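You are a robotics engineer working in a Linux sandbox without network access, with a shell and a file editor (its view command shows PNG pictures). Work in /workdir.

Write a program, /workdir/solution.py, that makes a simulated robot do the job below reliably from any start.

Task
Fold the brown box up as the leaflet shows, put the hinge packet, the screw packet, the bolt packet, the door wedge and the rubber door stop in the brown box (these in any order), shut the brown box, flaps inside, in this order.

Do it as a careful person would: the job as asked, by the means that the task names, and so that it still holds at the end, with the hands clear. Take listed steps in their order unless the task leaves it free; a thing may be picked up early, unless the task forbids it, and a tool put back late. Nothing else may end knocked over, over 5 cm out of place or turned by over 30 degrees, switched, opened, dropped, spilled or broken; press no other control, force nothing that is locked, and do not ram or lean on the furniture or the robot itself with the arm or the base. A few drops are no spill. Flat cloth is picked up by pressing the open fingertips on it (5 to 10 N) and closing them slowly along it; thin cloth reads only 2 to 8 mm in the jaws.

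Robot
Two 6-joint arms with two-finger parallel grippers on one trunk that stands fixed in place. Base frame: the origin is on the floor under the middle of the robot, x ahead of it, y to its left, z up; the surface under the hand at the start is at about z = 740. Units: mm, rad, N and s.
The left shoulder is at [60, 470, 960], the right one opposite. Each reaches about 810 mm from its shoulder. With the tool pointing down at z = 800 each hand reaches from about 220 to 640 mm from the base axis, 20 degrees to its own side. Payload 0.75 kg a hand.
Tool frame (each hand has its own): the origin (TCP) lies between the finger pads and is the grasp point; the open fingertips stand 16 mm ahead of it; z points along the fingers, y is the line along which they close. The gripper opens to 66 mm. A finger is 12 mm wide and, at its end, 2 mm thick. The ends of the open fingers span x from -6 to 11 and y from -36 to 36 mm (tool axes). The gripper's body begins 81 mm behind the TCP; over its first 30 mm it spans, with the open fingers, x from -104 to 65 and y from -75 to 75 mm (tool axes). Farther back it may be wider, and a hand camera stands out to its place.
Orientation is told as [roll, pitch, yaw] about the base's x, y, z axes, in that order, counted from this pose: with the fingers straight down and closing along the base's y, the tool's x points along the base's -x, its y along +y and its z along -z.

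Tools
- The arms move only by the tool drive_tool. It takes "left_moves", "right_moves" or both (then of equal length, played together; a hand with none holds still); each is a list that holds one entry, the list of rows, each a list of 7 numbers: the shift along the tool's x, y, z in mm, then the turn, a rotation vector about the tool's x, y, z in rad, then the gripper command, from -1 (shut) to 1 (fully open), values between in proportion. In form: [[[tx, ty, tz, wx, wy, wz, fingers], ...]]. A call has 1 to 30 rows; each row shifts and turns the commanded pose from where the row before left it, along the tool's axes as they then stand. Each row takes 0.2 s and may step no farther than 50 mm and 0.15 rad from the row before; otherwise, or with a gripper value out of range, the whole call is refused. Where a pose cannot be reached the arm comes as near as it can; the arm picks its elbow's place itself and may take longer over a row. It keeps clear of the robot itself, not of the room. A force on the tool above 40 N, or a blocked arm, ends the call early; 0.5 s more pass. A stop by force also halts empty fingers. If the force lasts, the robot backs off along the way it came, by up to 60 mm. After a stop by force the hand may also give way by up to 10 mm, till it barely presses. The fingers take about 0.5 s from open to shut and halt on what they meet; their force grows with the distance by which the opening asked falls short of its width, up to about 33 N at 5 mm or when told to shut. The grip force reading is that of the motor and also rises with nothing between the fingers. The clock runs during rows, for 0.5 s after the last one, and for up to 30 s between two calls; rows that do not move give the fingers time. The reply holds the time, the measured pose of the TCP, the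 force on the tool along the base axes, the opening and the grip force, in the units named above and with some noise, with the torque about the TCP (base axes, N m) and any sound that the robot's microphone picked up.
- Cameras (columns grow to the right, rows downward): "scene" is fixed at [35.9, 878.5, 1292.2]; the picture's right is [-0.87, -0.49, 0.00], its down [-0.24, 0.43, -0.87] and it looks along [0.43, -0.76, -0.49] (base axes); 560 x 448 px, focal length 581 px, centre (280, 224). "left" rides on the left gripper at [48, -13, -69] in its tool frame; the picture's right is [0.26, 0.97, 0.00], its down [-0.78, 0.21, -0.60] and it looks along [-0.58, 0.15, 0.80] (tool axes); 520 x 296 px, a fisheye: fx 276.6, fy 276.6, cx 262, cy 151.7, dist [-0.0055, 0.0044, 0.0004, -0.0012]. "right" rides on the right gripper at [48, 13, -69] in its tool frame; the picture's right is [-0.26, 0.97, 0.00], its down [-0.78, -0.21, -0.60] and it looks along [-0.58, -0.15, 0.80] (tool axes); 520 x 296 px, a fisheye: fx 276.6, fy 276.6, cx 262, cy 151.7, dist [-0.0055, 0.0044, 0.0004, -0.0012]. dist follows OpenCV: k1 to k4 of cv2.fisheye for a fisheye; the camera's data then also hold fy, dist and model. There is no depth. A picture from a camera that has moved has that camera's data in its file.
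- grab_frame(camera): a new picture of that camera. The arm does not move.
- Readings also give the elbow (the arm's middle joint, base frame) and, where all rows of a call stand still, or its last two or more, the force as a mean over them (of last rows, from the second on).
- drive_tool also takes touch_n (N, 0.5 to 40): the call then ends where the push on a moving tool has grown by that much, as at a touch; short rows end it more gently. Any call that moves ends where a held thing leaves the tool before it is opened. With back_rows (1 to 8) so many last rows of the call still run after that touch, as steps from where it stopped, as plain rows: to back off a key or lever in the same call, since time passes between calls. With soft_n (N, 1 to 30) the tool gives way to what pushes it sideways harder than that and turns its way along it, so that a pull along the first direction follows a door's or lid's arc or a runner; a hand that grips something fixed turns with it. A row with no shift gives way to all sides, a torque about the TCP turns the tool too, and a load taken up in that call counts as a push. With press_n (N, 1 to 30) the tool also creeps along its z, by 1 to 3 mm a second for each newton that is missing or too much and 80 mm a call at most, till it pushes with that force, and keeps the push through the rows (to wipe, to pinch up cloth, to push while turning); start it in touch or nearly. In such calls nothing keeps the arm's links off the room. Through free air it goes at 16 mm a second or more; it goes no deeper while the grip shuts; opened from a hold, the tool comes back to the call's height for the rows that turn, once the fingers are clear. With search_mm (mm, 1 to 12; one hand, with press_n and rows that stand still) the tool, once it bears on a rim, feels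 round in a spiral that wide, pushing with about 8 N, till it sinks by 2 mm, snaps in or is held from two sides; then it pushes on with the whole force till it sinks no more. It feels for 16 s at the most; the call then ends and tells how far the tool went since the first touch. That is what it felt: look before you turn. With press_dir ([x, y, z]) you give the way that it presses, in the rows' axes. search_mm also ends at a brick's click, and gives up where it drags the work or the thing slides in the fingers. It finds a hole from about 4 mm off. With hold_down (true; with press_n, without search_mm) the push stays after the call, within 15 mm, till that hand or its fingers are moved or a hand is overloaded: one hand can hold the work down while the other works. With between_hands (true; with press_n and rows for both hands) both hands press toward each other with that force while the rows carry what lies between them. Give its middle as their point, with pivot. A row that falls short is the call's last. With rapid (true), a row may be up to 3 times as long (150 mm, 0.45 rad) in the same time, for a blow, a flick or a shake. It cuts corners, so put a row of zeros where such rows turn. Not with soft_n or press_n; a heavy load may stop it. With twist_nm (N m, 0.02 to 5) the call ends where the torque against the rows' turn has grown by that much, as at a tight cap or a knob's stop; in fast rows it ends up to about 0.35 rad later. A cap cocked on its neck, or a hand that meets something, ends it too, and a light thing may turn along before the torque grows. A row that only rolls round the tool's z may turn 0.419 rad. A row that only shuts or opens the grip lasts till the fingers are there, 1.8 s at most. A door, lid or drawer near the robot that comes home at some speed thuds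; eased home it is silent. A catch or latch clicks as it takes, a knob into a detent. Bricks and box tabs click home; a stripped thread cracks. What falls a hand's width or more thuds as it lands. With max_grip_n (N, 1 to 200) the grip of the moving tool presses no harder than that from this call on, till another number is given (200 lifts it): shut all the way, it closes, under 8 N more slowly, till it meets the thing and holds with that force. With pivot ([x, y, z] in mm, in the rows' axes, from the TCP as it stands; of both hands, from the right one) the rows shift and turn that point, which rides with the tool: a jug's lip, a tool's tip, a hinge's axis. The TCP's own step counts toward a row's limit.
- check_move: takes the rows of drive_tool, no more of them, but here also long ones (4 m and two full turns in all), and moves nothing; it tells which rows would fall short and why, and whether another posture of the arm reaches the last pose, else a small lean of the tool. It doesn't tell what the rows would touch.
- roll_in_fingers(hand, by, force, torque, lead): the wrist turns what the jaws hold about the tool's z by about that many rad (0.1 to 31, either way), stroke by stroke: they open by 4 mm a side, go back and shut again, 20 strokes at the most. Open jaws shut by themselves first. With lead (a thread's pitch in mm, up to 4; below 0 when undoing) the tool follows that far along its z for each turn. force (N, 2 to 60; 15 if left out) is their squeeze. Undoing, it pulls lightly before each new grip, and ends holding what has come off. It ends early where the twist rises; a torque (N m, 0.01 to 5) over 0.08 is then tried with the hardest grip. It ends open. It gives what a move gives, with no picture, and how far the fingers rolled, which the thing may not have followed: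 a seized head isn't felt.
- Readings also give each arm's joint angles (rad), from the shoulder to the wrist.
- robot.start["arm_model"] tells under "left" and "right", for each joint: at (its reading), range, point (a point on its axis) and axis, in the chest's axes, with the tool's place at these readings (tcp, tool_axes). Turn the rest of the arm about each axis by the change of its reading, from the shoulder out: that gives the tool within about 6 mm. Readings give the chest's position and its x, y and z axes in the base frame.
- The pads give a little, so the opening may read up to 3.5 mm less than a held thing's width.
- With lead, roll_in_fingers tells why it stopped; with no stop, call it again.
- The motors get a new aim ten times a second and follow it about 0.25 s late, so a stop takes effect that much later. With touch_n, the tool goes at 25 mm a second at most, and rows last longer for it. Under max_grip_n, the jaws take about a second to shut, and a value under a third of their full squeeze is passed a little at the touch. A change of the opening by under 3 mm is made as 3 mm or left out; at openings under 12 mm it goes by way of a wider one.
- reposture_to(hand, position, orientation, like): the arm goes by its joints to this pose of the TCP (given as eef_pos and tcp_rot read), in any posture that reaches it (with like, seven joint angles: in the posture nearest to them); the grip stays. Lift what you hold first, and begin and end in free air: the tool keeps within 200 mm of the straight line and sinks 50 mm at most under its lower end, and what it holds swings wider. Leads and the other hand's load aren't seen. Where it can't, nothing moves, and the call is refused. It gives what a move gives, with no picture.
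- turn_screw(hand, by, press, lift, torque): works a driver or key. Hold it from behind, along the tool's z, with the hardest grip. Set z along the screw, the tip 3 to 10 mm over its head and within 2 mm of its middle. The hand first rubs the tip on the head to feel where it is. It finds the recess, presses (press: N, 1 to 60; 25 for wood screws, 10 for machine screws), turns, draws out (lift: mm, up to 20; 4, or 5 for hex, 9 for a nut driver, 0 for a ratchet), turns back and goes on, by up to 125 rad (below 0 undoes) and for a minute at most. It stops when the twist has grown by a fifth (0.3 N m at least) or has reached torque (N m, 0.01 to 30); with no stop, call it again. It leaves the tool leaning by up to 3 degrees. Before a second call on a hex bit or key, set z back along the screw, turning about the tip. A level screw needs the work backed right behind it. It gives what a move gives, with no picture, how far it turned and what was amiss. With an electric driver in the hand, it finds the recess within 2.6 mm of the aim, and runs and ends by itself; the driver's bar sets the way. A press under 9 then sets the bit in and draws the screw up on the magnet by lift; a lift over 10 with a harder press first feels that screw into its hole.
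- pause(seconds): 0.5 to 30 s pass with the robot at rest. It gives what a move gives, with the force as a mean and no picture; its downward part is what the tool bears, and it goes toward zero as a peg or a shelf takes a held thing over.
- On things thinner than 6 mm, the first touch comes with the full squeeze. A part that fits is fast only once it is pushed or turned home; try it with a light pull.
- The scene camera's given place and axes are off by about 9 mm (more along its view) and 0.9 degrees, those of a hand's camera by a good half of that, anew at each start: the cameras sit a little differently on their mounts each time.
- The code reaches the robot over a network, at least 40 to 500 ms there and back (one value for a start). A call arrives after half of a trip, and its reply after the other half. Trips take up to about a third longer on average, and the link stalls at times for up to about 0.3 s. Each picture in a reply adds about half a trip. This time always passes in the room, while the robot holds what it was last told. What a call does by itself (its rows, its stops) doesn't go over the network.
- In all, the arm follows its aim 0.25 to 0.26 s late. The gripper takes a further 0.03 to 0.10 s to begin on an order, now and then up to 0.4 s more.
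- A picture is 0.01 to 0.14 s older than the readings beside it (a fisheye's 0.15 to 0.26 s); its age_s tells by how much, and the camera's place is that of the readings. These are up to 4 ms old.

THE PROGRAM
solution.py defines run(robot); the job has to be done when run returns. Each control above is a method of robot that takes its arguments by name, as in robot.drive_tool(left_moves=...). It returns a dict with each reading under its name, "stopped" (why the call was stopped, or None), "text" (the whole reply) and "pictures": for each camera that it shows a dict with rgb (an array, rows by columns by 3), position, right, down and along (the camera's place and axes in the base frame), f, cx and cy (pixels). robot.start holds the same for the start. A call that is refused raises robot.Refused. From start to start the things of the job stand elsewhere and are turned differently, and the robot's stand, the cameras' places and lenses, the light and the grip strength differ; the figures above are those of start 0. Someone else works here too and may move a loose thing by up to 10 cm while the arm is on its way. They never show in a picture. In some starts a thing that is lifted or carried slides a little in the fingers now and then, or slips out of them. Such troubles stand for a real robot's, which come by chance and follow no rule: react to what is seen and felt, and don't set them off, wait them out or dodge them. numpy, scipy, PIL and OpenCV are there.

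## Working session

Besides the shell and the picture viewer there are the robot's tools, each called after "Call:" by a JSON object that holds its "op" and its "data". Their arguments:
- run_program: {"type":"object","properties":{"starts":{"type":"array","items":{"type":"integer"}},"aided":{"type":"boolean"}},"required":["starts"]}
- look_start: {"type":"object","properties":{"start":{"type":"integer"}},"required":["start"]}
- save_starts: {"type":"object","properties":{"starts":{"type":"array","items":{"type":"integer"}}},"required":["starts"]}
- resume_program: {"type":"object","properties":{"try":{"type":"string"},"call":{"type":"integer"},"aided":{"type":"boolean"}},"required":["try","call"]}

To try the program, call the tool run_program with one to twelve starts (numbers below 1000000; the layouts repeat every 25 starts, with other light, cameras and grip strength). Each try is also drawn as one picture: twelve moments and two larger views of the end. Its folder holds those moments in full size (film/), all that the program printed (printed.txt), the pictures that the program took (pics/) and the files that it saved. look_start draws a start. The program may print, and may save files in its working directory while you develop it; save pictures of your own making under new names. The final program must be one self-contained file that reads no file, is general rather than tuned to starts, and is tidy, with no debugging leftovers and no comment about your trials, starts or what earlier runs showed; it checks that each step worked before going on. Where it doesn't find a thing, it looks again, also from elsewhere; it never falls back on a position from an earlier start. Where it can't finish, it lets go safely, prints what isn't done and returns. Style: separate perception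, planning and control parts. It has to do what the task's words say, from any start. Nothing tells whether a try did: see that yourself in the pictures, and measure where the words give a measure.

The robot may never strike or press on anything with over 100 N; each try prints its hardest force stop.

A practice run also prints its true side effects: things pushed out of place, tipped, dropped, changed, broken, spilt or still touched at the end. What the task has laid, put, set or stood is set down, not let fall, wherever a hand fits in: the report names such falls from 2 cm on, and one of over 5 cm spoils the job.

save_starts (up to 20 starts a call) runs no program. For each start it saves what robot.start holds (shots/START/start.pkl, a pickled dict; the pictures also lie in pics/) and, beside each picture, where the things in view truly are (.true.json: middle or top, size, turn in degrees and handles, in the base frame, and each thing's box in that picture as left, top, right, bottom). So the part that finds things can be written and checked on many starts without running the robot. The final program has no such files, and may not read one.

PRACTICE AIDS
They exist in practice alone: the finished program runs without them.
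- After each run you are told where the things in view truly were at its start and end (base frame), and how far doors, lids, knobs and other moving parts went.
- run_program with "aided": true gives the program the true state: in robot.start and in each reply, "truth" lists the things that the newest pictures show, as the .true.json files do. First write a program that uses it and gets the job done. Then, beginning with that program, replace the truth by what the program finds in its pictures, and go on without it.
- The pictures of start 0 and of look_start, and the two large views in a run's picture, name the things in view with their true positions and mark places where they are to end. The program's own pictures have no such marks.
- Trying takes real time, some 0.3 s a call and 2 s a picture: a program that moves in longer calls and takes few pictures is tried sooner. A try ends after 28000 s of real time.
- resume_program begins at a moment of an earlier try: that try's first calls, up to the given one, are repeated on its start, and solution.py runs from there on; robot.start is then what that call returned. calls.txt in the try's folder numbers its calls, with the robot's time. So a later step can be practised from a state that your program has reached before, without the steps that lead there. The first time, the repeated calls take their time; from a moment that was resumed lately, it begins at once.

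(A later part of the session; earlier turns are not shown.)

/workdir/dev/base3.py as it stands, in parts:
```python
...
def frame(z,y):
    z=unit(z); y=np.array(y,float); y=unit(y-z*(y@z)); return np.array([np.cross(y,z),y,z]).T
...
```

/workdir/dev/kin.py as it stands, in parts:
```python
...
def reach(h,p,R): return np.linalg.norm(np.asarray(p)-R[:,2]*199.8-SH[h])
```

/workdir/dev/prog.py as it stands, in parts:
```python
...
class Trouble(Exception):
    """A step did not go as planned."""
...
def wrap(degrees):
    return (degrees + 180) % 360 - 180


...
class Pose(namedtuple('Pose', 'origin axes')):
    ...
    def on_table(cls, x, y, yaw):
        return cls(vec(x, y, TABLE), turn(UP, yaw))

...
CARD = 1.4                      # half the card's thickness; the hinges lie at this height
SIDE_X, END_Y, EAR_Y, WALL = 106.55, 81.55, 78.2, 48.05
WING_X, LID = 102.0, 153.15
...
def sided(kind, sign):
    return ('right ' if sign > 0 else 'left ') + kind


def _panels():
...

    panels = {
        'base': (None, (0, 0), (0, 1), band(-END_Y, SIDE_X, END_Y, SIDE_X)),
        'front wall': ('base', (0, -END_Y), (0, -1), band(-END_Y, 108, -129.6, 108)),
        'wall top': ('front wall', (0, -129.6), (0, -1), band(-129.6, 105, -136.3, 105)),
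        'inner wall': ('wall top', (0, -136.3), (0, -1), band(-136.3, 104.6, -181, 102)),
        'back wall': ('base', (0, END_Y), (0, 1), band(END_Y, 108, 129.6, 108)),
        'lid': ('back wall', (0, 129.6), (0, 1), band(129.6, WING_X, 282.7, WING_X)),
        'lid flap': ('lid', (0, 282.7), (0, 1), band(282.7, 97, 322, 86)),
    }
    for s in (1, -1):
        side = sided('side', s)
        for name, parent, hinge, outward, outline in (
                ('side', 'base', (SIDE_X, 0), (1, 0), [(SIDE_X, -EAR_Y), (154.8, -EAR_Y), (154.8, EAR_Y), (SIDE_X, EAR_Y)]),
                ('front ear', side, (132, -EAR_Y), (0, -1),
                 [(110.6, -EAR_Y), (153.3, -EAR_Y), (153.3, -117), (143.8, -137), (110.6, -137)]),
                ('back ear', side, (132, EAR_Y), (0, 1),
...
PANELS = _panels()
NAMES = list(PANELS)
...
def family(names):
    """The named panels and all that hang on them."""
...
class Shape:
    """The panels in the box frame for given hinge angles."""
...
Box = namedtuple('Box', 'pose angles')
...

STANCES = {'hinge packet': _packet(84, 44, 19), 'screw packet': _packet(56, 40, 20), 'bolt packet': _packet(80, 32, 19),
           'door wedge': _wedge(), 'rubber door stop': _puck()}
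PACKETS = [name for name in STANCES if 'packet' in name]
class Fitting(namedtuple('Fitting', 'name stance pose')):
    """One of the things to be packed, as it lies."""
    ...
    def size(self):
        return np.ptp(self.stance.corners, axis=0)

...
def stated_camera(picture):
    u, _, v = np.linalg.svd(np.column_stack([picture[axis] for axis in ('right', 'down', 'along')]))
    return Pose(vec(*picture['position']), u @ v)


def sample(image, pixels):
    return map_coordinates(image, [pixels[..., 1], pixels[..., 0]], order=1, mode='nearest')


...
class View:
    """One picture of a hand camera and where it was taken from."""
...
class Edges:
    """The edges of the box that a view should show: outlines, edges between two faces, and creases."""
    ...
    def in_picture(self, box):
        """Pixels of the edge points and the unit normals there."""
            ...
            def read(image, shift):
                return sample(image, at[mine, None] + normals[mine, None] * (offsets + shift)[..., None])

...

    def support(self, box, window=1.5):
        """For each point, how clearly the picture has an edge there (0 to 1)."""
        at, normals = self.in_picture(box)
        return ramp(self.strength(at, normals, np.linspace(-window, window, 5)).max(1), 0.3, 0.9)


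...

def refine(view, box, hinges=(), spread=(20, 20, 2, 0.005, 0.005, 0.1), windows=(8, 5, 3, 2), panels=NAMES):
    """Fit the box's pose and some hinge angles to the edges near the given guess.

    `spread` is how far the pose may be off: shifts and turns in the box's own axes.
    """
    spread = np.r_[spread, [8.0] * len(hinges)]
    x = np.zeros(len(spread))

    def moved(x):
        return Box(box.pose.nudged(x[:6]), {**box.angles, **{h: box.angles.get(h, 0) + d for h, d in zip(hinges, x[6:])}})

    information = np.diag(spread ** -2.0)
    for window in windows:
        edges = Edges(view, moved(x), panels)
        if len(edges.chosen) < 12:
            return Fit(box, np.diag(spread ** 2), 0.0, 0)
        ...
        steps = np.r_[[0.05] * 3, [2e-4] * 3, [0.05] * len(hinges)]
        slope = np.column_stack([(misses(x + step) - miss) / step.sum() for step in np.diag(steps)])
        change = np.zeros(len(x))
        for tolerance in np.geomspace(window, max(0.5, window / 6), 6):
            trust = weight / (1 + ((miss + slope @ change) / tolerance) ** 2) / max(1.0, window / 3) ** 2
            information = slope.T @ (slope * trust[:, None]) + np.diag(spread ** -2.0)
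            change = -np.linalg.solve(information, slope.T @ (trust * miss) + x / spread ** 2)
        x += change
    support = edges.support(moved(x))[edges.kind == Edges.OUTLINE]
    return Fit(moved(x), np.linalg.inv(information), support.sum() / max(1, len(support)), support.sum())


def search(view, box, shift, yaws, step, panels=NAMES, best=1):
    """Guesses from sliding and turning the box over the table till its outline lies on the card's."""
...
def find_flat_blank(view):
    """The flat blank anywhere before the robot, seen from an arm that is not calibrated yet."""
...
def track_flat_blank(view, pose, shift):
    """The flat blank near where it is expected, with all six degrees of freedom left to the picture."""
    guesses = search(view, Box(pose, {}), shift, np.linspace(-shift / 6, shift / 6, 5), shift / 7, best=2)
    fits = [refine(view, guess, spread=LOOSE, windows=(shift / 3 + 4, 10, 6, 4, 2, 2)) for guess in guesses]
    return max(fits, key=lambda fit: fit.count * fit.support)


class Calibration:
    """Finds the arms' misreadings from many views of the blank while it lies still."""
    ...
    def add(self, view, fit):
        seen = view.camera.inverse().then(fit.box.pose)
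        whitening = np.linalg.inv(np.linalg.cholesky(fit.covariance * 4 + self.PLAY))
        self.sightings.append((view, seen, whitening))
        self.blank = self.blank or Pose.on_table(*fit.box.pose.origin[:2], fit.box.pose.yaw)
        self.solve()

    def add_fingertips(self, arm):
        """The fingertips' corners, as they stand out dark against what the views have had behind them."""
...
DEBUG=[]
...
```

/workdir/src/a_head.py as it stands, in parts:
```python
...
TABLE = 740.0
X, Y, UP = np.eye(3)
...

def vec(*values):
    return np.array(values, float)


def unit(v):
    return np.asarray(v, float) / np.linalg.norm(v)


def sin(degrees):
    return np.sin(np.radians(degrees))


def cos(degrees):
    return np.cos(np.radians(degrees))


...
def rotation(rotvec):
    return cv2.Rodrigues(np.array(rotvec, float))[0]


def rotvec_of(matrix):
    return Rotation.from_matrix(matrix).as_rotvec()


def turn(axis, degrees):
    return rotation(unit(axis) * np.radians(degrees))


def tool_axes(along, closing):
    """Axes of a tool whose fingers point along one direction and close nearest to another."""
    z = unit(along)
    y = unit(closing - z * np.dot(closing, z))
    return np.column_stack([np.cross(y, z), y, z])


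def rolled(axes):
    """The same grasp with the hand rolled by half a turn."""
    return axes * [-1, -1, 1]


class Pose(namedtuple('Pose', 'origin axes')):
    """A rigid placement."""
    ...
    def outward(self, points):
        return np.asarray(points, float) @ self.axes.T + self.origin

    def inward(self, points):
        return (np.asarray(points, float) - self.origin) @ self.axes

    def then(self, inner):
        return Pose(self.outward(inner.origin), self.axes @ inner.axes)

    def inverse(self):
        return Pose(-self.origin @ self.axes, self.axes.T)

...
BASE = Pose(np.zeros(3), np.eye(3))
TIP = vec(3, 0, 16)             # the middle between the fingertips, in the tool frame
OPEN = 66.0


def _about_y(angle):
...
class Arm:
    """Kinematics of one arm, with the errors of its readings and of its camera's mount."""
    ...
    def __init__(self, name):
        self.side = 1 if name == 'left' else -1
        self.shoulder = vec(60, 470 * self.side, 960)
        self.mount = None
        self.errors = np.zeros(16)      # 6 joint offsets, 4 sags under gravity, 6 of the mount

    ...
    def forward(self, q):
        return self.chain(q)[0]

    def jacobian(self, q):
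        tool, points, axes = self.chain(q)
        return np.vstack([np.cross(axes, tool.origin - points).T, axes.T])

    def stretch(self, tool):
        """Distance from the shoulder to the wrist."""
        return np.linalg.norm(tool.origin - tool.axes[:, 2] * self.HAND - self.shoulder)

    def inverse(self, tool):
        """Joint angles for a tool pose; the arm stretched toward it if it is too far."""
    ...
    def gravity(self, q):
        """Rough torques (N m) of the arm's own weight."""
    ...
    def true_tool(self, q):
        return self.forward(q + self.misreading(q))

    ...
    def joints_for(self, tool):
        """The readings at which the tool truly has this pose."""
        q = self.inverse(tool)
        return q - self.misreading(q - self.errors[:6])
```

```bash
cd /workdir; cat > src/e_plan.py <<'E'


# ======================================================================================
# Planning
# ======================================================================================

Goal = namedtuple('Goal', 'point axes offset force opening')
Call = namedtuple('Call', 'settle options')


def tool_of(goal):
    return Pose(goal.point - goal.axes @ goal.offset, goal.axes)


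class Script:
    """Rows for one hand, cut into calls. It begins with a pose that the hand reaches through free air.

    Each row puts the point `offset` of the tool at `point` and has it push with `force`.
    They are given in the script's frame and kept in the base frame.
    """

    def __init__(self, frame, point, axes, opening=OPEN, offset=TIP, force=(0, 0, 0)):
        self.frame, self.steps = frame, []
        self._add(Goal(vec(*point), axes, vec(*offset), vec(*force), opening))

    def _add(self, goal):
        self.last, frame = goal, self.frame
        self.steps.append(goal._replace(point=frame.outward(goal.point), axes=frame.axes @ goal.axes,
                                        force=frame.axes @ goal.force))

    def to(self, point=None, axes=None, opening=None, force=None, offset=None, pace=1.0, rows=1):
        """A straight move; what is left out stays as it is."""
        old = self.last
        new = Goal(*(was if wanted is None else np.array(wanted, float)
                     for was, wanted in zip(old, (point, axes, offset, force, opening))))
        twist = rotvec_of(old.axes.T @ new.axes)
        length = max(np.linalg.norm(new.point - old.point), np.linalg.norm(new.offset - old.offset))
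        count = int(np.ceil(max(rows, length / (35 * pace), np.linalg.norm(twist) / (0.131 * pace),
                                np.linalg.norm(new.force - old.force) / 4) - 0.05))
        for u in np.arange(1, count + 1) / count:
            self._add(Goal(*(a + (b - a) * u for a, b in zip(old, new)))._replace(axes=old.axes @ rotation(twist * u)))
        return self

    def by(self, shift, **how):
        return self.to(self.last.point + shift, **how)

    def grip(self):
        return self.to(opening=0, rows=3).to(rows=2).call()

    def call(self, **options):
        self.steps.append(Call(False, options))
        return self

    def settle(self):
        """End the call and correct the hand's aim by where it has come to rest, which is in free air."""
        self.steps.append(Call(True, {}))
        return self

    @property
    def goals(self):
        return [step for step in self.steps if isinstance(step, Goal)]


# ---- What the arms can reach

GRIPPER_BODY = np.array([(x, y * s, -81.0) for x, y in ((20, 75), (-20, 75), (65, 35), (-104, 30)) for s in (1, -1)])
JOINT_MARGIN = vec(0.05, 0.02, 0.05, 0.08, 0.08, 0.08)


def joint_path(arm, script):
    """The joint angles along a script, or None if the arm cannot follow it."""
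    path = []
    for goal in script.goals:
        tool = tool_of(goal)
        q = arm.inverse(tool) - arm.errors[:6]
        x, _, z = tool.outward(GRIPPER_BODY).T
        off_trunk = (x > np.where(z < 960, 180, 145)).all()
        off_leaflet = (x < max(595, goal.point[0]) + 0.45 * (z - TABLE)).all()
        smooth = q[4] > 0.17 and (not path or np.abs(q - path[-1]).max() < 0.5)
        if not (arm.stretch(tool) < 588 and off_trunk and off_leaflet and smooth
                and (q > arm.LOWEST + JOINT_MARGIN).all() and (q < arm.HIGHEST - JOINT_MARGIN).all()):
            return None
        path.append(q)
    return np.array(path)


def choose(arm, write, orientations, both_rolls=True, roll=0.0):
    """The script for the first orientation that the arm can follow, with the wrist rolled nearest to `roll`."""
    for axes in orientations:
        scripts = [write(each) for each in (axes, rolled(axes))[:1 + both_rolls]]
        paths = [(joint_path(arm, script), script) for script in scripts]
        efforts = [(np.abs(path[:, 5] - roll).max(), script) for path, script in paths if path is not None]
        if efforts:
            return min(efforts, key=lambda pair: pair[0])[1]
    raise OutOfReach(f'the {arm.name} hand cannot reach')


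def swung(axes, most, step=4):
    """An orientation, then ever farther swung about the line along which the fingers close."""
    return [turn(axes[:, 1], angle) @ axes for angle in sorted(np.arange(-most, most + 1, step), key=abs)]


def leaned(arm, frame, point, axes, most, step=4):
    """An orientation, then ever more leaning toward the shoulder or away from the trunk."""
    ways = [np.cross(UP, way) @ frame.axes for way in (arm.shoulder - frame.outward(point), X)]
    return [axes] + [turn(way, angle) @ axes for angle in range(step, most + 1, step) for way in ways]


def fingertip(axes, way, opening):
    """The lowest corner of the fingertip that lies toward `way`, in the tool frame."""
    return TIP + (-np.clip(axes[2, 0] * 100, -5, 5), np.sign(axes[:, 1] @ way) * (opening / 2 + 1), 0)


def aim_camera(arm, frame, target, distance, axes):
    sight = axes @ unit((-0.38, 0.15 * arm.side, 1))
    return Script(frame, target - sight * distance + axes @ (TIP - arm.mount.origin), axes).to().call()


def plan_look(arm, frame, target, axes, distance, roll=0.0, both_rolls=True):
    orientations = leaned(arm, frame, target, axes, 40)
    return choose(arm, lambda each: aim_camera(arm, frame, target, distance, each), orientations, both_rolls, roll)


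def plan_calibration(arm, blank, count):
    """Views of the flat blank from many sides and with many rolls of the wrist."""
    random, views = np.random.default_rng(0), []
    for spin in (0, -90, 90, -170, -45, 45, -135, 0, -90, 90)[:count]:
        for _ in range(200):
            axes = turn(X, random.uniform(-35, 35)) @ turn(Y, random.uniform(-35, 35)) @ turn(UP, spin * arm.side) @ DOWN
            target = blank.outward((random.uniform(-70, 70), random.uniform(-110, 240), 0))
            script = aim_camera(arm, BASE, target, random.uniform(220, 330), axes)
            path, (x, _, z) = joint_path(arm, script), script.last.point
            if path is not None and 260 < x < 520 and z > TABLE + 80 and path[0, 4] > 0.35:
                views.append((path[0, 5], script))
                break
    return [script for _, script in sorted(views, key=lambda pair: pair[0])]


# ---- Folding

Flap = namedtuple('Flap', 'hinge outward length')


def flap_of(name, along):
    """A flap of the lying blank, with the point of its hinge at which it is worked."""
    panel = PANELS[name]
    if name == 'wall top':
        return Flap(vec(along, -132, 0), panel.outward, 49.0)
    hinge = panel.hinge + np.abs(np.cross(panel.outward, UP)) * along
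    return Flap(hinge, panel.outward, ((panel.outline - hinge) @ panel.outward).max())


def rest_after(peak):
    """The angle to which a crease springs back."""
    return 0.63 * (peak - 17.5) + 1.3


def crease_stroke(length, angle, peak, first_tilt):
    """One finger stands on the card behind the crease while the other lifts the flap by its edge and bends it.

    Returns the standing finger's distance from the crease, and (tilt of the hand, angle of the flap, opening)
    for the part in which the edge sticks to the finger and for the part in which it slides.
    """
    stand = min(length + 6, 61 - length * cos(angle) - CARD * sin(angle))

    def state(tilt, bend):
        if bend <= 90 + tilt:
            return tilt, bend, length * cos(bend - tilt) + CARD * sin(bend - tilt) + stand * cos(tilt) - CARD * sin(tilt)
        return tilt, bend, (CARD + stand * sin(bend) + CARD * cos(bend)) / sin(bend - tilt)

    sticking, sliding = [], []
    for tilt in np.linspace(0, first_tilt if angle < 7 else 38, 9):
        bend = tilt + np.degrees(np.arcsin(min(1, sin(angle) + stand / length * sin(tilt))))
        sticking.append(state(tilt, bend))
        if bend - tilt >= 42:
            end = peak if stand > 0.72 * length else min(peak, 132)
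            for bend in np.linspace(bend, end, int(max(0, end - bend) / 8) + 2)[1:]:
                tilt = max(tilt, min(38, bend - 65)) if bend < 140 else np.interp(bend, (140, 155, 178), (38, 32, 7))
                sliding.append(state(tilt, bend))
            break
    return stand, sticking, sliding


def plan_crease(arm, frame, flap, angle, peak, first_tilt=24):
    """Returns the script of one stroke and how far it bends the flap."""
    stand, sticking, sliding = crease_stroke(flap.length, angle, peak, first_tilt)
    spot = flap.hinge - flap.outward * (stand + 1) + UP * 2 * CARD

    def write(axes):
        def hand(tilt, opening, squeeze=0):
            return dict(axes=turn(np.cross(flap.outward, UP), tilt) @ axes, opening=max(0, opening - squeeze),
                        offset=fingertip(axes, -flap.outward, opening))

        script = Script(frame, spot + UP * 75, **hand(-1, OPEN)).to(spot + UP * 18).settle()
        script.to(spot, force=-2 * UP, pace=0.15).to(force=-15 * UP).call()
        script.to(**hand(-1, sticking[0][2], 10))
        grip = 12 if angle < 7 else 9
        script.call(max_grip_n=grip)
        for tilt, _, opening in sticking[1:]:
            script.to(**hand(tilt, opening, 8), pace=0.46)
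        script.call(max_grip_n=grip)
        if sliding:
            for tilt, _, opening in sliding:
                script.to(**hand(tilt, opening, 2), pace=0.46, rows=2)
            script.to(rows=2).call(max_grip_n=18).to(force=-6 * UP)
            for tilt, bend, opening in sliding[::-1]:
                if bend < 135:
                    break
                script.to(**hand(tilt, opening), pace=0.6)
            script.to(**hand(4, opening), pace=0.6).to(**hand(4, OPEN), force=-3 * UP, rows=5)
        else:
            script.to(force=-6 * UP).to(**hand(max(sticking[-1][0] - 14, 0), OPEN), force=-2 * UP, rows=3)
        return script.to(spot + UP * 5, force=0 * UP).to(spot + UP * 75, **hand(5, OPEN)).call(max_grip_n=18)

    return choose(arm, write, swung(tool_axes(-UP, flap.outward), 40)), (sticking + sliding)[-1][1]


def plan_hold(arm, frame, y, away, opening=OPEN):
    """Press the card onto the table with a hand that leans away, its camera toward the other hand."""
    spot = vec(0, y, 2 * CARD)
    axes = tool_axes(-UP - away, X)
    axes = axes if axes[:, 0] @ away < 0 else rolled(axes)

    def write(axes):
        script = Script(frame, spot + UP * 90, axes, opening, TIP + X * 4).to(spot + UP * 18).settle()
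        return script.to(spot, force=-2 * UP, pace=0.15).to(force=-15 * UP).to().call()

    return choose(arm, write, swung(axes, 16), both_rolls=False)


def plan_overbend(arm, frame, flap, angle):
    """Sweep a standing wall as far inward as it goes, with the outer finger."""
    hinge, radius, peak = flap.hinge + UP * CARD, 42, 168

    def ray(bend):
        return flap.outward * cos(bend) + UP * sin(bend)

    def contact(bend):
        if bend >= 90:
            return hinge + ray(bend) * radius - ray(bend + 90) * CARD
        return hinge + ray(bend) * flap.length - ray(bend + 90) * CARD - UP * (flap.length - radius)

    def write(axes):
        beside = contact(angle) + flap.outward * 10
        script = Script(frame, beside + UP * 50, axes, offset=fingertip(axes, flap.outward, OPEN - 2))
        script.to(beside + UP * 22).settle().to(beside, pace=0.35).to(contact(angle), pace=0.17)
        for bend in np.linspace(angle, peak, int((peak - angle) / 6) + 2)[1:]:
            force = 4.8 * min(1, (bend - angle) / 65) + np.interp(bend, (140, 165), (0, 13.2))
            script.to(contact(bend), force=ray(bend + 90) * force)
        script.to(rows=3).call()
        for bend in np.linspace(peak, 105, 8)[1:]:
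            script.to(contact(bend), force=0 * UP)
        return script.to(contact(95) + flap.outward * 12).by(UP * 50).call()

    return choose(arm, write, swung(tool_axes(-UP, flap.outward), 40))


def plan_ear(arm, box, side, end, peak):
    """Pinch an ear of a standing side, swing it in beyond its place and bring it back."""
    name = sided('back ear' if end > 0 else 'front ear', side)
    hinge = vec(side * (SIDE_X + 32 * cos(box.angles[sided('side', side)])), end * EAR_Y, 33)
    angle = box.angles.get(name, 0)

    def write(axes):
        def at(bend):
            swing = turn(UP, bend * side * end)
            return hinge + swing @ Y * end * 38, swing @ axes

        point, entry = at(angle)
        script = Script(box.pose, point + UP * 60, entry, 40).to(point + UP * 32).settle().to(point, pace=0.4).grip()
        for bend in np.linspace(angle, peak, int((peak - angle) / 7.5) + 2)[1:]:
            script.to(*at(bend))
        script.to(rows=2).call()
        for bend in np.linspace(peak, 88, 12)[1:]:
            script.to(*at(bend))
        return script.to(opening=30, rows=3).by(UP * 60).call()

    return choose(arm, write, leaned(arm, box.pose, hinge, tool_axes(-UP, X), 3, 3))


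def front_ray(angle):
    return vec(0, -cos(angle), sin(angle))


def on_inner_wall(wall, folds, radius=44.7):
    """A point of the inner wall when the front wall and the two folds of its top have these angles."""
    return vec(0, -END_Y, CARD) + WALL * front_ray(wall) + 6.7 * front_ray(wall + folds / 2) + radius * front_ray(wall + folds)


def plan_roll(arm, frame, folds):
    """Lift the front wall by the inner wall, roll that over the ears and squeeze the two together."""
    def write(axes):
        def hand(tilt, opening):
            return dict(axes=turn(X, tilt) @ axes, opening=opening, offset=fingertip(axes, Y, opening))

        start = vec(0, on_inner_wall(0, folds)[1] - 18, 3)
        script = Script(frame, start + UP * 90, **hand(38, 0)).to(start + UP * 20).settle()
        script.to(start, pace=0.17).by(Y * 23, pace=0.17)
        for wall in range(0, 91, 5):
            bent, tilt = folds + np.interp(wall, (0, 10, 90), (10, 22, 25)), np.interp(wall, (15, 70), (38, 0))
            point = (on_inner_wall(wall, bent) - 3 * front_ray(wall + bent + 90)
                     - np.interp(wall, (0, 60, 90), (24, 22, 12.7)) * front_ray(min(wall + bent, 107 - tilt)))
            script.to(np.maximum(point, (-np.inf, -np.inf, 3)), **hand(tilt, np.interp(wall, (50, 85), (0, OPEN))), pace=0.35)
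        script.call()
        for bent in np.linspace(bent, 132, 12)[1:]:
            point = on_inner_wall(92, bent, 32) - 3 * front_ray(182 + bent)
            script.to(point, **hand(0, max(np.interp(bent, (80, 120), (OPEN, 0)), point[1] + 85)), pace=0.23)
        script.to((0, -49, 16), **hand(0, 32), force=-8 * UP, pace=0.12)
        script.to((0, -51, 6), **hand(0, 30), force=-6 * UP, pace=0.12).to(rows=2).call()
        script.to((0, -77, 8), opening=0, offset=TIP, force=2 * UP, rows=6).to(rows=3)
        script.to((0, -77, 6), force=-10 * UP).to(rows=3).call()
        return script.to((0, -77, 8), opening=40, force=0 * UP, rows=3).by(UP * 85).call()

    return choose(arm, write, swung(tool_axes(-UP, Y), 8))


def plan_seat_tabs(arm, frame):
    """Press on the top of the rolled wall, so that its tabs drop into their slots."""
    top = vec(0, -78, 52)

    def write(axes):
        script = Script(frame, top + UP * 45, axes).to(top + UP * 14).settle().to(top, pace=0.15)
        return script.to(force=-18 * UP).to(rows=2).to(force=0 * UP).by(UP * 45).call()

    return choose(arm, write, swung(tool_axes(-UP, X), 8))


def plan_drag(arm, box, station):
    """Pinch a standing wall and slide the box to a station."""
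    goal = box.pose.inverse().then(station)
    count = int(max(np.linalg.norm(goal.origin), abs(goal.yaw) * 3.5) / 15) + 1
    walls = [(flap_of(name, along), box.angles[name]) for along in (0, -45, 45)
             for name in ('front wall', 'right side', 'left side') if 60 < box.angles.get(name, 0) < 110]
    for wall, angle in walls:
        upward = wall.outward * cos(angle) + UP * sin(angle)
        point = wall.hinge + upward * 27 + (Y * 3.3 if wall.outward[1] else 0)

        def write(axes):
            script = Script(box.pose, point + UP * 65, axes, 44).to(point + UP * 38).settle().to(point, pace=0.4).grip()
            for u in np.arange(1, count + 1) / count:
                step = Pose(goal.origin * u, turn(UP, goal.yaw * u))
                script.to(step.outward(point), step.axes @ axes)
            return script.to(rows=2).to(opening=44, rows=3).by(UP * 65).call()

        try:
            return choose(arm, write, swung(tool_axes(-unit(upward + UP), wall.outward), 12))
        except OutOfReach:
            continue
    raise OutOfReach(f'the {arm.name} hand finds no wall to drag the box by')


# ---- The lid

def back_ray(angle):
    return vec(0, cos(angle), sin(angle))


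def on_lid(wall, lid, along, above=0.0):
    """A point `along` the lid from its hinge and `above` its inner face's middle plane."""
    return vec(0, END_Y, CARD) + WALL * back_ray(wall) + along * back_ray(wall + lid) + above * back_ray(wall + lid + 90)


def from_the_front(lean):
    """A hand that reaches in from the front wall's side, its camera on top."""
    axes = tool_axes(back_ray(lean - 90), X)
    return axes if axes[2, 0] > 0 else rolled(axes)


def plan_steady(arm, box, side):
    """Hold the box down by a side wall, clear of the lid's way."""
    point = vec(side * (SIDE_X + 33 * cos(box.angles[sided('side', side)])), -25, 34)

    def write(axes):
        script = Script(box.pose, point + UP * 65, axes, 30).to(point + UP * 35).settle()
        return script.to(point, pace=0.3).grip().to(force=-10 * UP).call()

    return choose(arm, write, swung(from_the_front(45), 12), both_rolls=False)


def plan_break_back_wall(arm, box, side):
    """Pinch a wing of the lying lid and swing lid and back wall up as one."""
    angle, peak = max(0, box.angles.get('back wall', 0)), 65
    across = X * side * (WING_X + 14 * cos(box.angles[sided('lid wing', side)]))

    def write(axes):
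        def at(bend):
            return on_lid(bend, 0, 80, 14) + across, turn(X, bend) @ axes

        point, entry = at(angle)
        script = Script(box.pose, point + UP * 80, entry, 36).to(point + UP * 42 - X * side * 5).settle()
        script.to(point, pace=0.35).grip()
        for bend in np.linspace(angle, peak, 16)[1:]:
            script.to(*at(bend))
        script.to(rows=2).call()
        for bend in np.linspace(peak, 28, 9)[1:]:
            script.to(*at(bend))
        return script.to(opening=40, rows=3).by(-script.last.axes[:, 2] * 70).call()

    axes = turn(Y, -10 * side) @ tool_axes(-back_ray(68), X)
    return choose(arm, write, swung(axes, 8))
E
python3 - <<'E'
p='/workdir/src/a_head.py'; s=open(p).read()
s=s.replace('''def vec(*values):''','''class OutOfReach(Trouble):
    """No way was found for an arm to make a move."""


def vec(*values):''')
s=s.replace("OPEN = 66.0\n","OPEN = 66.0\nDOWN = tool_axes(-UP, Y)\n")
s=s.replace("        self.side = 1 if name == 'left' else -1\n","        self.name, self.side = name, 1 if name == 'left' else -1\n")
open(p,'w').write(s)
E
cat > src/f_control.py <<'E'


# ======================================================================================
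# Control
# ======================================================================================

class Blocked(Trouble):
    """A move was stopped by force or fell short."""


class Slipped(Trouble):
    """The carried thing left the fingers."""


class Hand:
    """Plays scripts on one arm, allowing for its misreadings, its give and its friction."""

    STIFFNESS = vec(75, 250, 220, 50, 50, 20)                       # N m / rad
    FRICTION = vec(3.3, 1.1, 9, 2.8, 2.4, 6.4) / 1000               # rad by which a moving joint trails
    FRICTION_BY_LOAD = vec(0, 1.4, 0, 0, 0, 0) / 1000               # rad / N m
    DROOP = vec(0, -1.9, -3.4, -11.6, -11.7, 0) / 1000              # rad / N m
    FIRST_LEAD = vec(-2, -10, -9, 0, -1.5, 1.7) / 1000

    def __init__(self, rig, name):
        self.rig, self.name, self.arm = rig, name, Arm(name)
        self.carrying = False
        self.lead = np.zeros(6)
        self.goal = Goal(None, None, TIP, None, OPEN)
        self.resync()
        self.command = self.arm.forward(self.joints + self.FIRST_LEAD)

    def reading(self, what):
        return self.rig.reply[f'{self.name}_{what}']

    @property
    def read_pose(self):
        axes = Rotation.from_euler('xyz', self.reading('tcp_rot')).as_matrix() * [-1, 1, -1]
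        return Pose(vec(*self.reading('eef_pos')), axes)

    @property
    def joints(self):
        return self.arm.inverse(self.read_pose)

    @property
    def tool(self):
        return self.arm.true_tool(self.joints)

    @property
    def miss(self):
        """How far the hand is off its goal."""
        return self.tool.outward(self.goal.offset) - self.goal.point

    def resync(self):
        """Start afresh from where the hand is."""
        self.queue, self.command = [], self.read_pose
        self.adopt()

    def adopt(self):
        """Take the present pose as the goal."""
        self.goal = self.goal._replace(point=self.tool.outward(self.goal.offset), axes=self.tool.axes, force=np.zeros(3))

    def script(self, frame=BASE):
        """A script that goes on from the present goal."""
        goal = self.goal
        return Script(frame, frame.inward(goal.point), frame.axes.T @ goal.axes, goal.opening, goal.offset,
                      goal.force @ frame.axes)

    def _queue(self, goal):
        q = self.arm.joints_for(tool_of(goal))
        load = self.arm.gravity(q)
        friction = self.FRICTION + self.FRICTION_BY_LOAD * np.abs(load)
        self.lead = np.clip(self.lead + 2 * (q - self.arm.joints_for(tool_of(self.goal))), -friction, friction)
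        wrench = np.r_[goal.force, np.cross(goal.axes @ goal.offset, goal.force)] / 1000
        give = self.arm.jacobian(q).T @ wrench / self.STIFFNESS
        self.queue.append((self.arm.forward(q + give + self.lead + self.DROOP * load), goal.opening))
        self.goal = goal

    def _travel(self, goal):
        """Queue a move along a straight line in the joints, lifted where the fingertips would dip."""
        start, end, opening = tool_of(self.goal), tool_of(goal), self.goal.opening
        q0, q1 = self.arm.inverse(start), self.arm.inverse(end)
        angle = max(np.linalg.norm(rotvec_of(start.axes.T @ end.axes)), np.abs(q1 - q0).max())
        count = int(np.ceil(max(np.linalg.norm(end.origin - start.origin) / 38, angle / 0.13) - 1e-3))
        heights = start.outward(TIP)[2], end.outward(TIP)[2]
        for k in range(1, count):
            tool = self.arm.forward(q0 + (q1 - q0) * k / count)
            tip = tool.outward(TIP)
            tip[2] = max(tip[2], np.interp(k, (0, count), heights))
            tip[0] = np.clip(tip[0], min(280, start.origin[0], end.origin[0]), np.inf)
            self._queue(Goal(tip, tool.axes, TIP, np.zeros(3), np.interp(k, (0, min(count, 4)), (opening, goal.opening))))
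        if count or opening != goal.opening:
            self._queue(goal)

    def prepare(self, script):
        """Queue a script that has no calls of its own."""
        self._travel(script.steps[0])
        for goal in script.goals[1:]:
            self._queue(goal)

    def play(self, script):
        self._travel(script.steps[0])
        for step in script.steps[1:]:
            if isinstance(step, Goal):
                self._queue(step)
            else:
                self.rig.run(**step.options)
                if step.settle:
                    self.settle()
        self.rig.run()

    def settle(self):
        """Learn from where the hand has come to rest how far its command is off."""
        for _ in range(3):
            far = np.linalg.norm(self.miss) > 4
            error = self.joints - self.arm.joints_for(tool_of(self.goal))
            self.command = self.arm.forward(self.arm.inverse(self.command) + error * (0.9 if far else 0.6))
            if not far:
                return
            self._queue(self.goal)
            self.rig.run()

    def rows(self, waypoints):
        """Rows of drive_tool that lead from the commanded pose through the waypoints."""
        rows, at = [], self.command
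        for pose, opening in waypoints:
            step = at.inverse().then(pose)
            rows.append([*map(float, step.origin), *map(float, rotvec_of(step.axes)),
                         float(np.clip(opening / 33 - 1, -1, 1))])
            at = pose
        return rows

    def view(self):
        picture = self.rig.robot.grab_frame(camera=self.name)['pictures'][self.name]
        return View(picture, self.arm, self.reading('width'))


class Rig:
    """Both hands and the link to the robot."""

    def __init__(self, robot):
        self.robot, self.reply = robot, robot.start
        self.clicks = 0
        self.left, self.right = self.hands = Hand(self, 'left'), Hand(self, 'right')
        for hand in self.hands:
            hand.arm.mount = hand.read_pose.inverse().then(stated_camera(robot.start['pictures'][hand.name]))

    @staticmethod
    def _within_row_limits(hands):
        """The hands' queues, of one length, split where a step is too long for one row."""
        length = max(len(hand.queue) for hand in hands)
        paths = [[] for _ in hands]
        for k in range(length):
            ends = [hand.queue[min(k, len(hand.queue) - 1)] for hand in hands]
            starts = [path[-1][0] if path else hand.command for hand, path in zip(hands, paths)]
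            steps = [(end.origin - start.origin, rotvec_of(start.axes.T @ end.axes))
                     for start, (end, _) in zip(starts, ends)]
            parts = int(max(max(np.linalg.norm(shift) / 49, np.linalg.norm(twist) / 0.148) for shift, twist in steps)) + 1
            for path, start, (shift, twist), (_, opening) in zip(paths, starts, steps, ends):
                path += [(Pose(start.origin + shift * u, start.axes @ rotation(twist * u)), opening)
                         for u in np.arange(1, parts + 1) / parts]
        return paths

    def run(self, max_grip_n=200, **options):
        """Play what the hands have queued."""
        hands = [hand for hand in self.hands if hand.queue]
        while any(hand.queue for hand in hands):
            paths = self._within_row_limits(hands)
            moves = {f'{hand.name}_moves': [hand.rows(path[:30])] for hand, path in zip(hands, paths)}
            self.reply = self.robot.drive_tool(**moves, max_grip_n=max_grip_n, **options)
            self.clicks += str(self.reply.get('heard', '')).count('click')
            stop = self.reply['stopped']
            if stop:
                lost = 'left the tool' in stop
                if not lost or any(hand.carrying for hand in hands):
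                    for hand in hands:
                        hand.resync()
                    raise (Slipped if lost else Blocked)(stop)
                done = int(re.search(r'row (\d+)', stop).group(1))
                for hand, path in zip(hands, paths):
                    hand.command, hand.queue = hand.read_pose, path[min(done, len(path) - 1):]
                continue
            for hand, path in zip(hands, paths):
                hand.command, hand.queue = path[:30][-1][0], path[30:]
            short = [f'{key}: {value}' for key, value in self.reply.items() if 'out of reach' in key]
            if short:
                for hand in hands:
                    hand.resync()
                raise Blocked(short[0])

    def together(self, scripts):
        """Play a script for each hand at the same time."""
        for hand, script in scripts.items():
            hand.prepare(script)
        self.run()
E
grep -h "click" runs/04*/printed.txt | cut -c1-300 | head -3; grep -h "left the tool" runs/0*/printed.txt | cut -c1-300 | head -3
```

```text
l t 373.7 [  0.  -35.    3.5] at [ -0.7 -33.5   7.2] F [ 3.1 -0.8 10. ] w 66.0 0.0 ('heard', 'click, click')
l t 330.9 [  0. -67.   6.] at [  4.3 -67.2   1.2] F [-0.3 -1.   1.2] w 29.9 1.6 ('stopped in row 5 (left hand)', 'the held thing left the tool; the commanded pose is now the measured one')
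STOP stopped in row 5 (left hand): the held thing left the tool; the commanded pose is now the measured one
```

```bash
cd /workdir; cat >> src/e_plan.py <<'E'


def on_lid_outside(total):
    """Where the lid is pushed, when back wall and lid are bent by `total` together."""
    along = np.interp(total, (20, 90, 135), (120, 110, 95))
    return on_lid(min(total, 90), max(0, total - 90), along, -np.interp(total, (15, 30), (9, 3)))


def push_lid(script, start, end, force=2.5):
    """Add the rows that push the lid on from one angle to another."""
    def tilt(total):
        return np.interp(total, (100, 160), (0, 18))

    axes = turn(X, -tilt(start)) @ script.last.axes
    for total in np.linspace(start, end, int(abs(end - start) / 4.5) + 2)[1:]:
        script.to(on_lid_outside(total), turn(X, tilt(total)) @ axes, force=back_ray(total + 90) * force)
    return script


def plan_raise_lid(arm, box, total):
    """Get behind the lid with shut fingers and push it up."""
    _, y, z = on_lid(box.angles['back wall'], box.angles.get('lid', 0), 115) - Y * END_Y
    start = np.degrees(np.arctan2(z, y))
    behind = on_lid_outside(start) + (0, 60, -20)

    def write(axes):
        script = Script(box.pose, behind * (1, 1, 0) + UP * (z + 110), axes, 0).to(behind).settle()
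        return push_lid(script.to(on_lid_outside(start) - UP * 20), start, total, 2)

    return choose(arm, write, [tool_axes(-back_ray(45), Y)])


def on_flap(box, lid, flap, radius):
    """A point on the outside of the lid's flap and the normal into it."""
    wall = box.angles['back wall']
    normal = back_ray(wall + lid + flap + 90)
    return on_lid(wall, lid, LID) + radius * back_ray(wall + lid + flap) - CARD * normal, normal


def plan_tuck(arm, box):
    """Bend the flap of the nearly shut lid in, so that it points behind the front wall."""
    lid, rest = box.angles['lid'], box.angles['lid flap']

    def write(axes):
        point, _ = on_flap(box, lid, rest, 25)
        script = Script(box.pose, point + (0, -45, 25), axes, offset=TIP + X * 5).to(point - Y * 14).settle()
        for flap in np.linspace(rest, TUCKED, 9):
            point, normal = on_flap(box, lid, flap, 25)
            script.to(point, force=normal * (flap - rest) / 6, pace=0.15)
        return script.to().call()

    return choose(arm, write, swung(from_the_front(35), 8), both_rolls=False)


def follow_flap(script, box, start, end):
    """Add the rows that keep the flap bent in while the lid comes down."""
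    count = int((end - start) / 4.5) + 1
    for lid, radius in zip(np.linspace(start, end, count + 1)[1:], np.linspace(25, 20, count + 1)[1:]):
        script.to(on_flap(box, lid, TUCKED - (lid - start) / 2, radius)[0])
    return script


# ---- The fittings

WAYS = np.array([(cos(a), sin(a)) for a in range(0, 360, 5)])


def gap(a, b):
    """The distance between the convex hulls of two sets of points, seen from above; negative if they overlap."""
    return ((b[:, :2] @ WAYS.T).min(0) - (a[:, :2] @ WAYS.T).max(0)).max()


def footprint(box):
    shape = Shape(box.angles)
    return box.pose.outward(np.vstack([shape.places[name].outward(panel.outline) for name, panel in PANELS.items()]))


Grasp = namedtuple('Grasp', 'point axes width')


def finger_prints(fitting, grasp, opening, height=20):
    """The room that each open finger takes up below a height."""
    return [fitting.pose.outward(grasp.point + np.array(
        [(x * (6 + 0.22 * up), sign * (opening / 2 + out * (2 + 0.3 * up)), -up)
         for x in (-1, 1) for out in (0, 1) for up in (0, height)]) @ grasp.axes.T) for sign in (1, -1)]


def grasps(fitting):
    """Ways to hold a fitting, in its own frame, the best first."""
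    length, width, height = fitting.size
    if fitting.is_round:
        closings = [(turn(UP, angle - fitting.pose.yaw) @ X, width) for angle in range(0, 180, 15)]
    else:
        closings = [(Y, width)] + [(X, length)] * bool(length < 58 and fitting.name in PACKETS)
    point = vec(fitting.stance.hold, 0, max(4.0, height - 18))
    for swing in (0, 5, -5, 10, -10, 15, -15):
        for closing, span in closings:
            yield Grasp(point, turn(closing, swing) @ tool_axes(-UP, closing), span)


def plan_transfer(arm, fitting, targets, obstacles, height, way_in=()):
    """Scripts to pick a fitting up and to set it down in one of the target poses, and its width in the fingers.

    `height` is how high it is carried; `way_in` are points that it passes on its way.
    """
    for grasp in grasps(fitting):
        opening = next((each for each in (OPEN, grasp.width + 16, grasp.width + 8) if each <= OPEN and all(
            gap(finger, obstacle) > 2 for finger in finger_prints(fitting, grasp, each) for obstacle in obstacles)), None)
        if opening is None:
            continue
        options = []
        for axes in (grasp.axes, rolled(grasp.axes)):
            pick = Script(fitting.pose, grasp.point + UP * 70, axes, opening).to(grasp.point + UP * 32).settle()
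            pick.to(grasp.point, pace=0.3).to().call()
            path = joint_path(arm, pick)
            for target in targets if path is not None else ():
                above = grasp.point + UP * (TABLE + height - target.origin[2])
                place = Script(target, above, axes, 0).to().settle().to(grasp.point + UP * 8, pace=0.3)
                place.to(grasp.point, pace=0.12).to().call()
                end = joint_path(arm, place)
                if end is not None:
                    options.append((abs(path[0, 5]) + abs(end[0, 5] - path[0, 5]), pick, place, target))
        if options:
            return (*min(options, key=lambda option: option[0])[1:], grasp.width)
    raise OutOfReach(f'the {arm.name} hand cannot take the {fitting.name}')


def plan_draw(arm, fitting, shift):
    """Press on a fitting with shut fingers and slide it."""
    top = fitting.pose.outward((fitting.stance.hold * (1.8 if fitting.size[2] < 25 else 0), 0, fitting.size[2]))

    def write(axes):
        script = Script(BASE, top + UP * 60, axes, 0).to(top + UP * 14).settle().to(top, pace=0.15)
        script.to(force=-6 * UP).by(shift, force=-6 * UP + unit(shift) * 2, pace=0.35).to().call()
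        return script.to(force=0 * UP).by(UP * 60).call()

    return choose(arm, write, leaned(arm, BASE, top, tool_axes(-UP, np.cross(UP, shift)), 48))
E
sed -i 's/^Call = namedtuple(.Call., .settle options.)/&\nTUCKED = 108                    # the angle at which the flap of the lid passes behind the front wall/' src/e_plan.py
python3 - <<'E'
p='/workdir/src/d_vision.py'; s=open(p).read()
a=s.index('def refine('); b=s.index('    x = np.zeros(len(spread))')
s=s[:a]+'''def refine(view, box, hinges=(), spread=(20, 20, 2, 0.005, 0.005, 0.1), windows=(8, 5, 3, 2), panels=NAMES):
    """Fit the box's pose and some hinge angles to the edges near the given guess.

    `spread` is how far the pose may be off (shifts and turns in the box's own axes), `hinges` how far their angles.
    """
    hinges = dict(hinges)
    spread = np.r_[spread, list(hinges.values())]
'''+s[b:]
s=s.replace('''    support = edges.support(moved(x))[edges.kind == Edges.OUTLINE]
''','''    support = edges.support(moved(x))[(edges.kind == Edges.OUTLINE) & edges.unhidden(moved(x))]
''')
s=s.replace('''    def support(self, box, window=1.5):''','''    def unhidden(self, box):
        """Which points have nothing dark, such as the other hand, before or behind them."""
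        at, normals = self.in_picture(box)
        return np.minimum(*(sample(self.view.brightness, at + normals * px) for px in (-3, 3))) > 0.27

    def support(self, box, window=1.5):''')
s=s.replace('''

LOOSE = ''','''

def scan_hinge(view, box, hinge, low, high):
    """The box with that angle of a hinge for which the picture shows most of its panel's edges."""
    def score(angle):
        trial = Box(box.pose, {**box.angles, hinge: angle})
        edges = Edges(view, trial, family([hinge]))
        if not len(edges.chosen):
            return 0
        worth = vec(1, 0.6, 0)[edges.kind] * edges.unhidden(trial)
        return np.sum((edges.support(trial) - 0.45) * worth) - ((angle - box.angles.get(hinge, 0)) / 25) ** 2

    return Box(box.pose, {**box.angles, hinge: max(np.arange(low, high + 1, 2.5), key=score)})


def locate_box(view, box, doubts, shift):
    """The box near where it is expected; `doubts` gives the range of each hinge whose angle is not known."""
    box = Box(Pose.on_table(*box.pose.origin[:2], box.pose.yaw), box.angles)
    steady = [name for name in NAMES if name not in family(doubts)]
    step = 2 + shift / 12
    yaws = np.arange(-(shift // step // 2), shift // step // 2 + 1) * step * 0.6
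    fits = [refine(view, guess, windows=(2 * step + 2, 6, 4, 2), panels=steady)
            for guess in search(view, box, shift, yaws, step, steady, best=2)]
    box = max(fits, key=lambda fit: fit.count * fit.support).box
    for hinge, (low, high) in doubts.items():
        box = scan_hinge(view, box, hinge, low, high)
    hinges = {name: 5.0 if name in doubts else 1.5 for name in NAMES if name in doubts or box.angles.get(name)}
    return refine(view, box, hinges, windows=(4, 3, 2))


LOOSE = ''')
open(p,'w').write(s)
E
cat > src/h_job.py <<'E'


# ======================================================================================
# The job
# ======================================================================================

# Where the box stands for each kind of work: x, and y toward the shoulder of the hand on its front wall's side.
AT_FRONT, AT_BACK, FOR_PACKING, FOR_SHUTTING = (395, 60), (392, -15), (388, 20), (400, 5)

# Where each fitting goes, for a box whose lid points to the robot's right: x, y and the turn of its length.
PLACES = {'hinge packet': (58, -19, 90), 'bolt packet': (3, -19, 90), 'screw packet': (-52, -19, 90),
          'door wedge': (-28, 50, 0), 'rubber door stop': (52, 48, 0)}


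class Job:
    """The steps of the task. Each looks at what it has done and tries again where that falls short."""

    def __init__(self, robot):
        self.rig = Rig(robot)
        self.box = None
        self.near = 1                   # the sign of the box's side that faces the robot
        self.holder = None              # the hand that holds the box still
        self.fittings = {}
        self.packed = set()

    @property
    def front(self):
        """The hand on the front wall's side."""
        return self.rig.hands[self.near < 0]

    @property
    def back(self):
        return self.rig.hands[self.near > 0]

    def other(self, hand):
        return self.rig.hands[hand is self.rig.left]

    def angle(self, hinge):
        return self.box.angles.get(hinge, 0.0)

    def expect(self, angles):
        self.box = Box(self.box.pose, {**self.box.angles, **angles})

    def station(self, place):
        return Pose.on_table(place[0], place[1] * self.near, 90 + 90 * self.near)

    # ---- Moving about

    def safe_height(self):
        """Above which the fingertips clear the box."""
        return max(TABLE + 90, footprint(self.box)[:, 2].max() + 30) if self.box else TABLE + 90

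    def rise(self, hand, height=None):
        lift = (height or self.safe_height()) - hand.script().last.point[2]
        if lift > 0:
            inward = unit((hand.arm.shoulder - hand.goal.point) * (1, 1, 0)) * max(0, hand.arm.stretch(tool_of(hand.goal)) - 550)
            hand.play(hand.script().by(UP * min(lift, 45)).by(UP * max(0, lift - 45) + inward))

    def park(self, hand):
        rest = vec(340, 400 * hand.arm.side, 970)
        if np.linalg.norm(hand.goal.point - rest) > 1:
            self.rise(hand)
            hand.play(Script(BASE, rest, DOWN).to().settle())

    def use(self, hand):
        """Get the other hand out of the way, unless it holds the box."""
        if self.other(hand) is not self.holder:
            self.park(self.other(hand))
        return hand

    def let_go(self, hand):
        """Open the fingers and back off along them."""
        script = hand.script()
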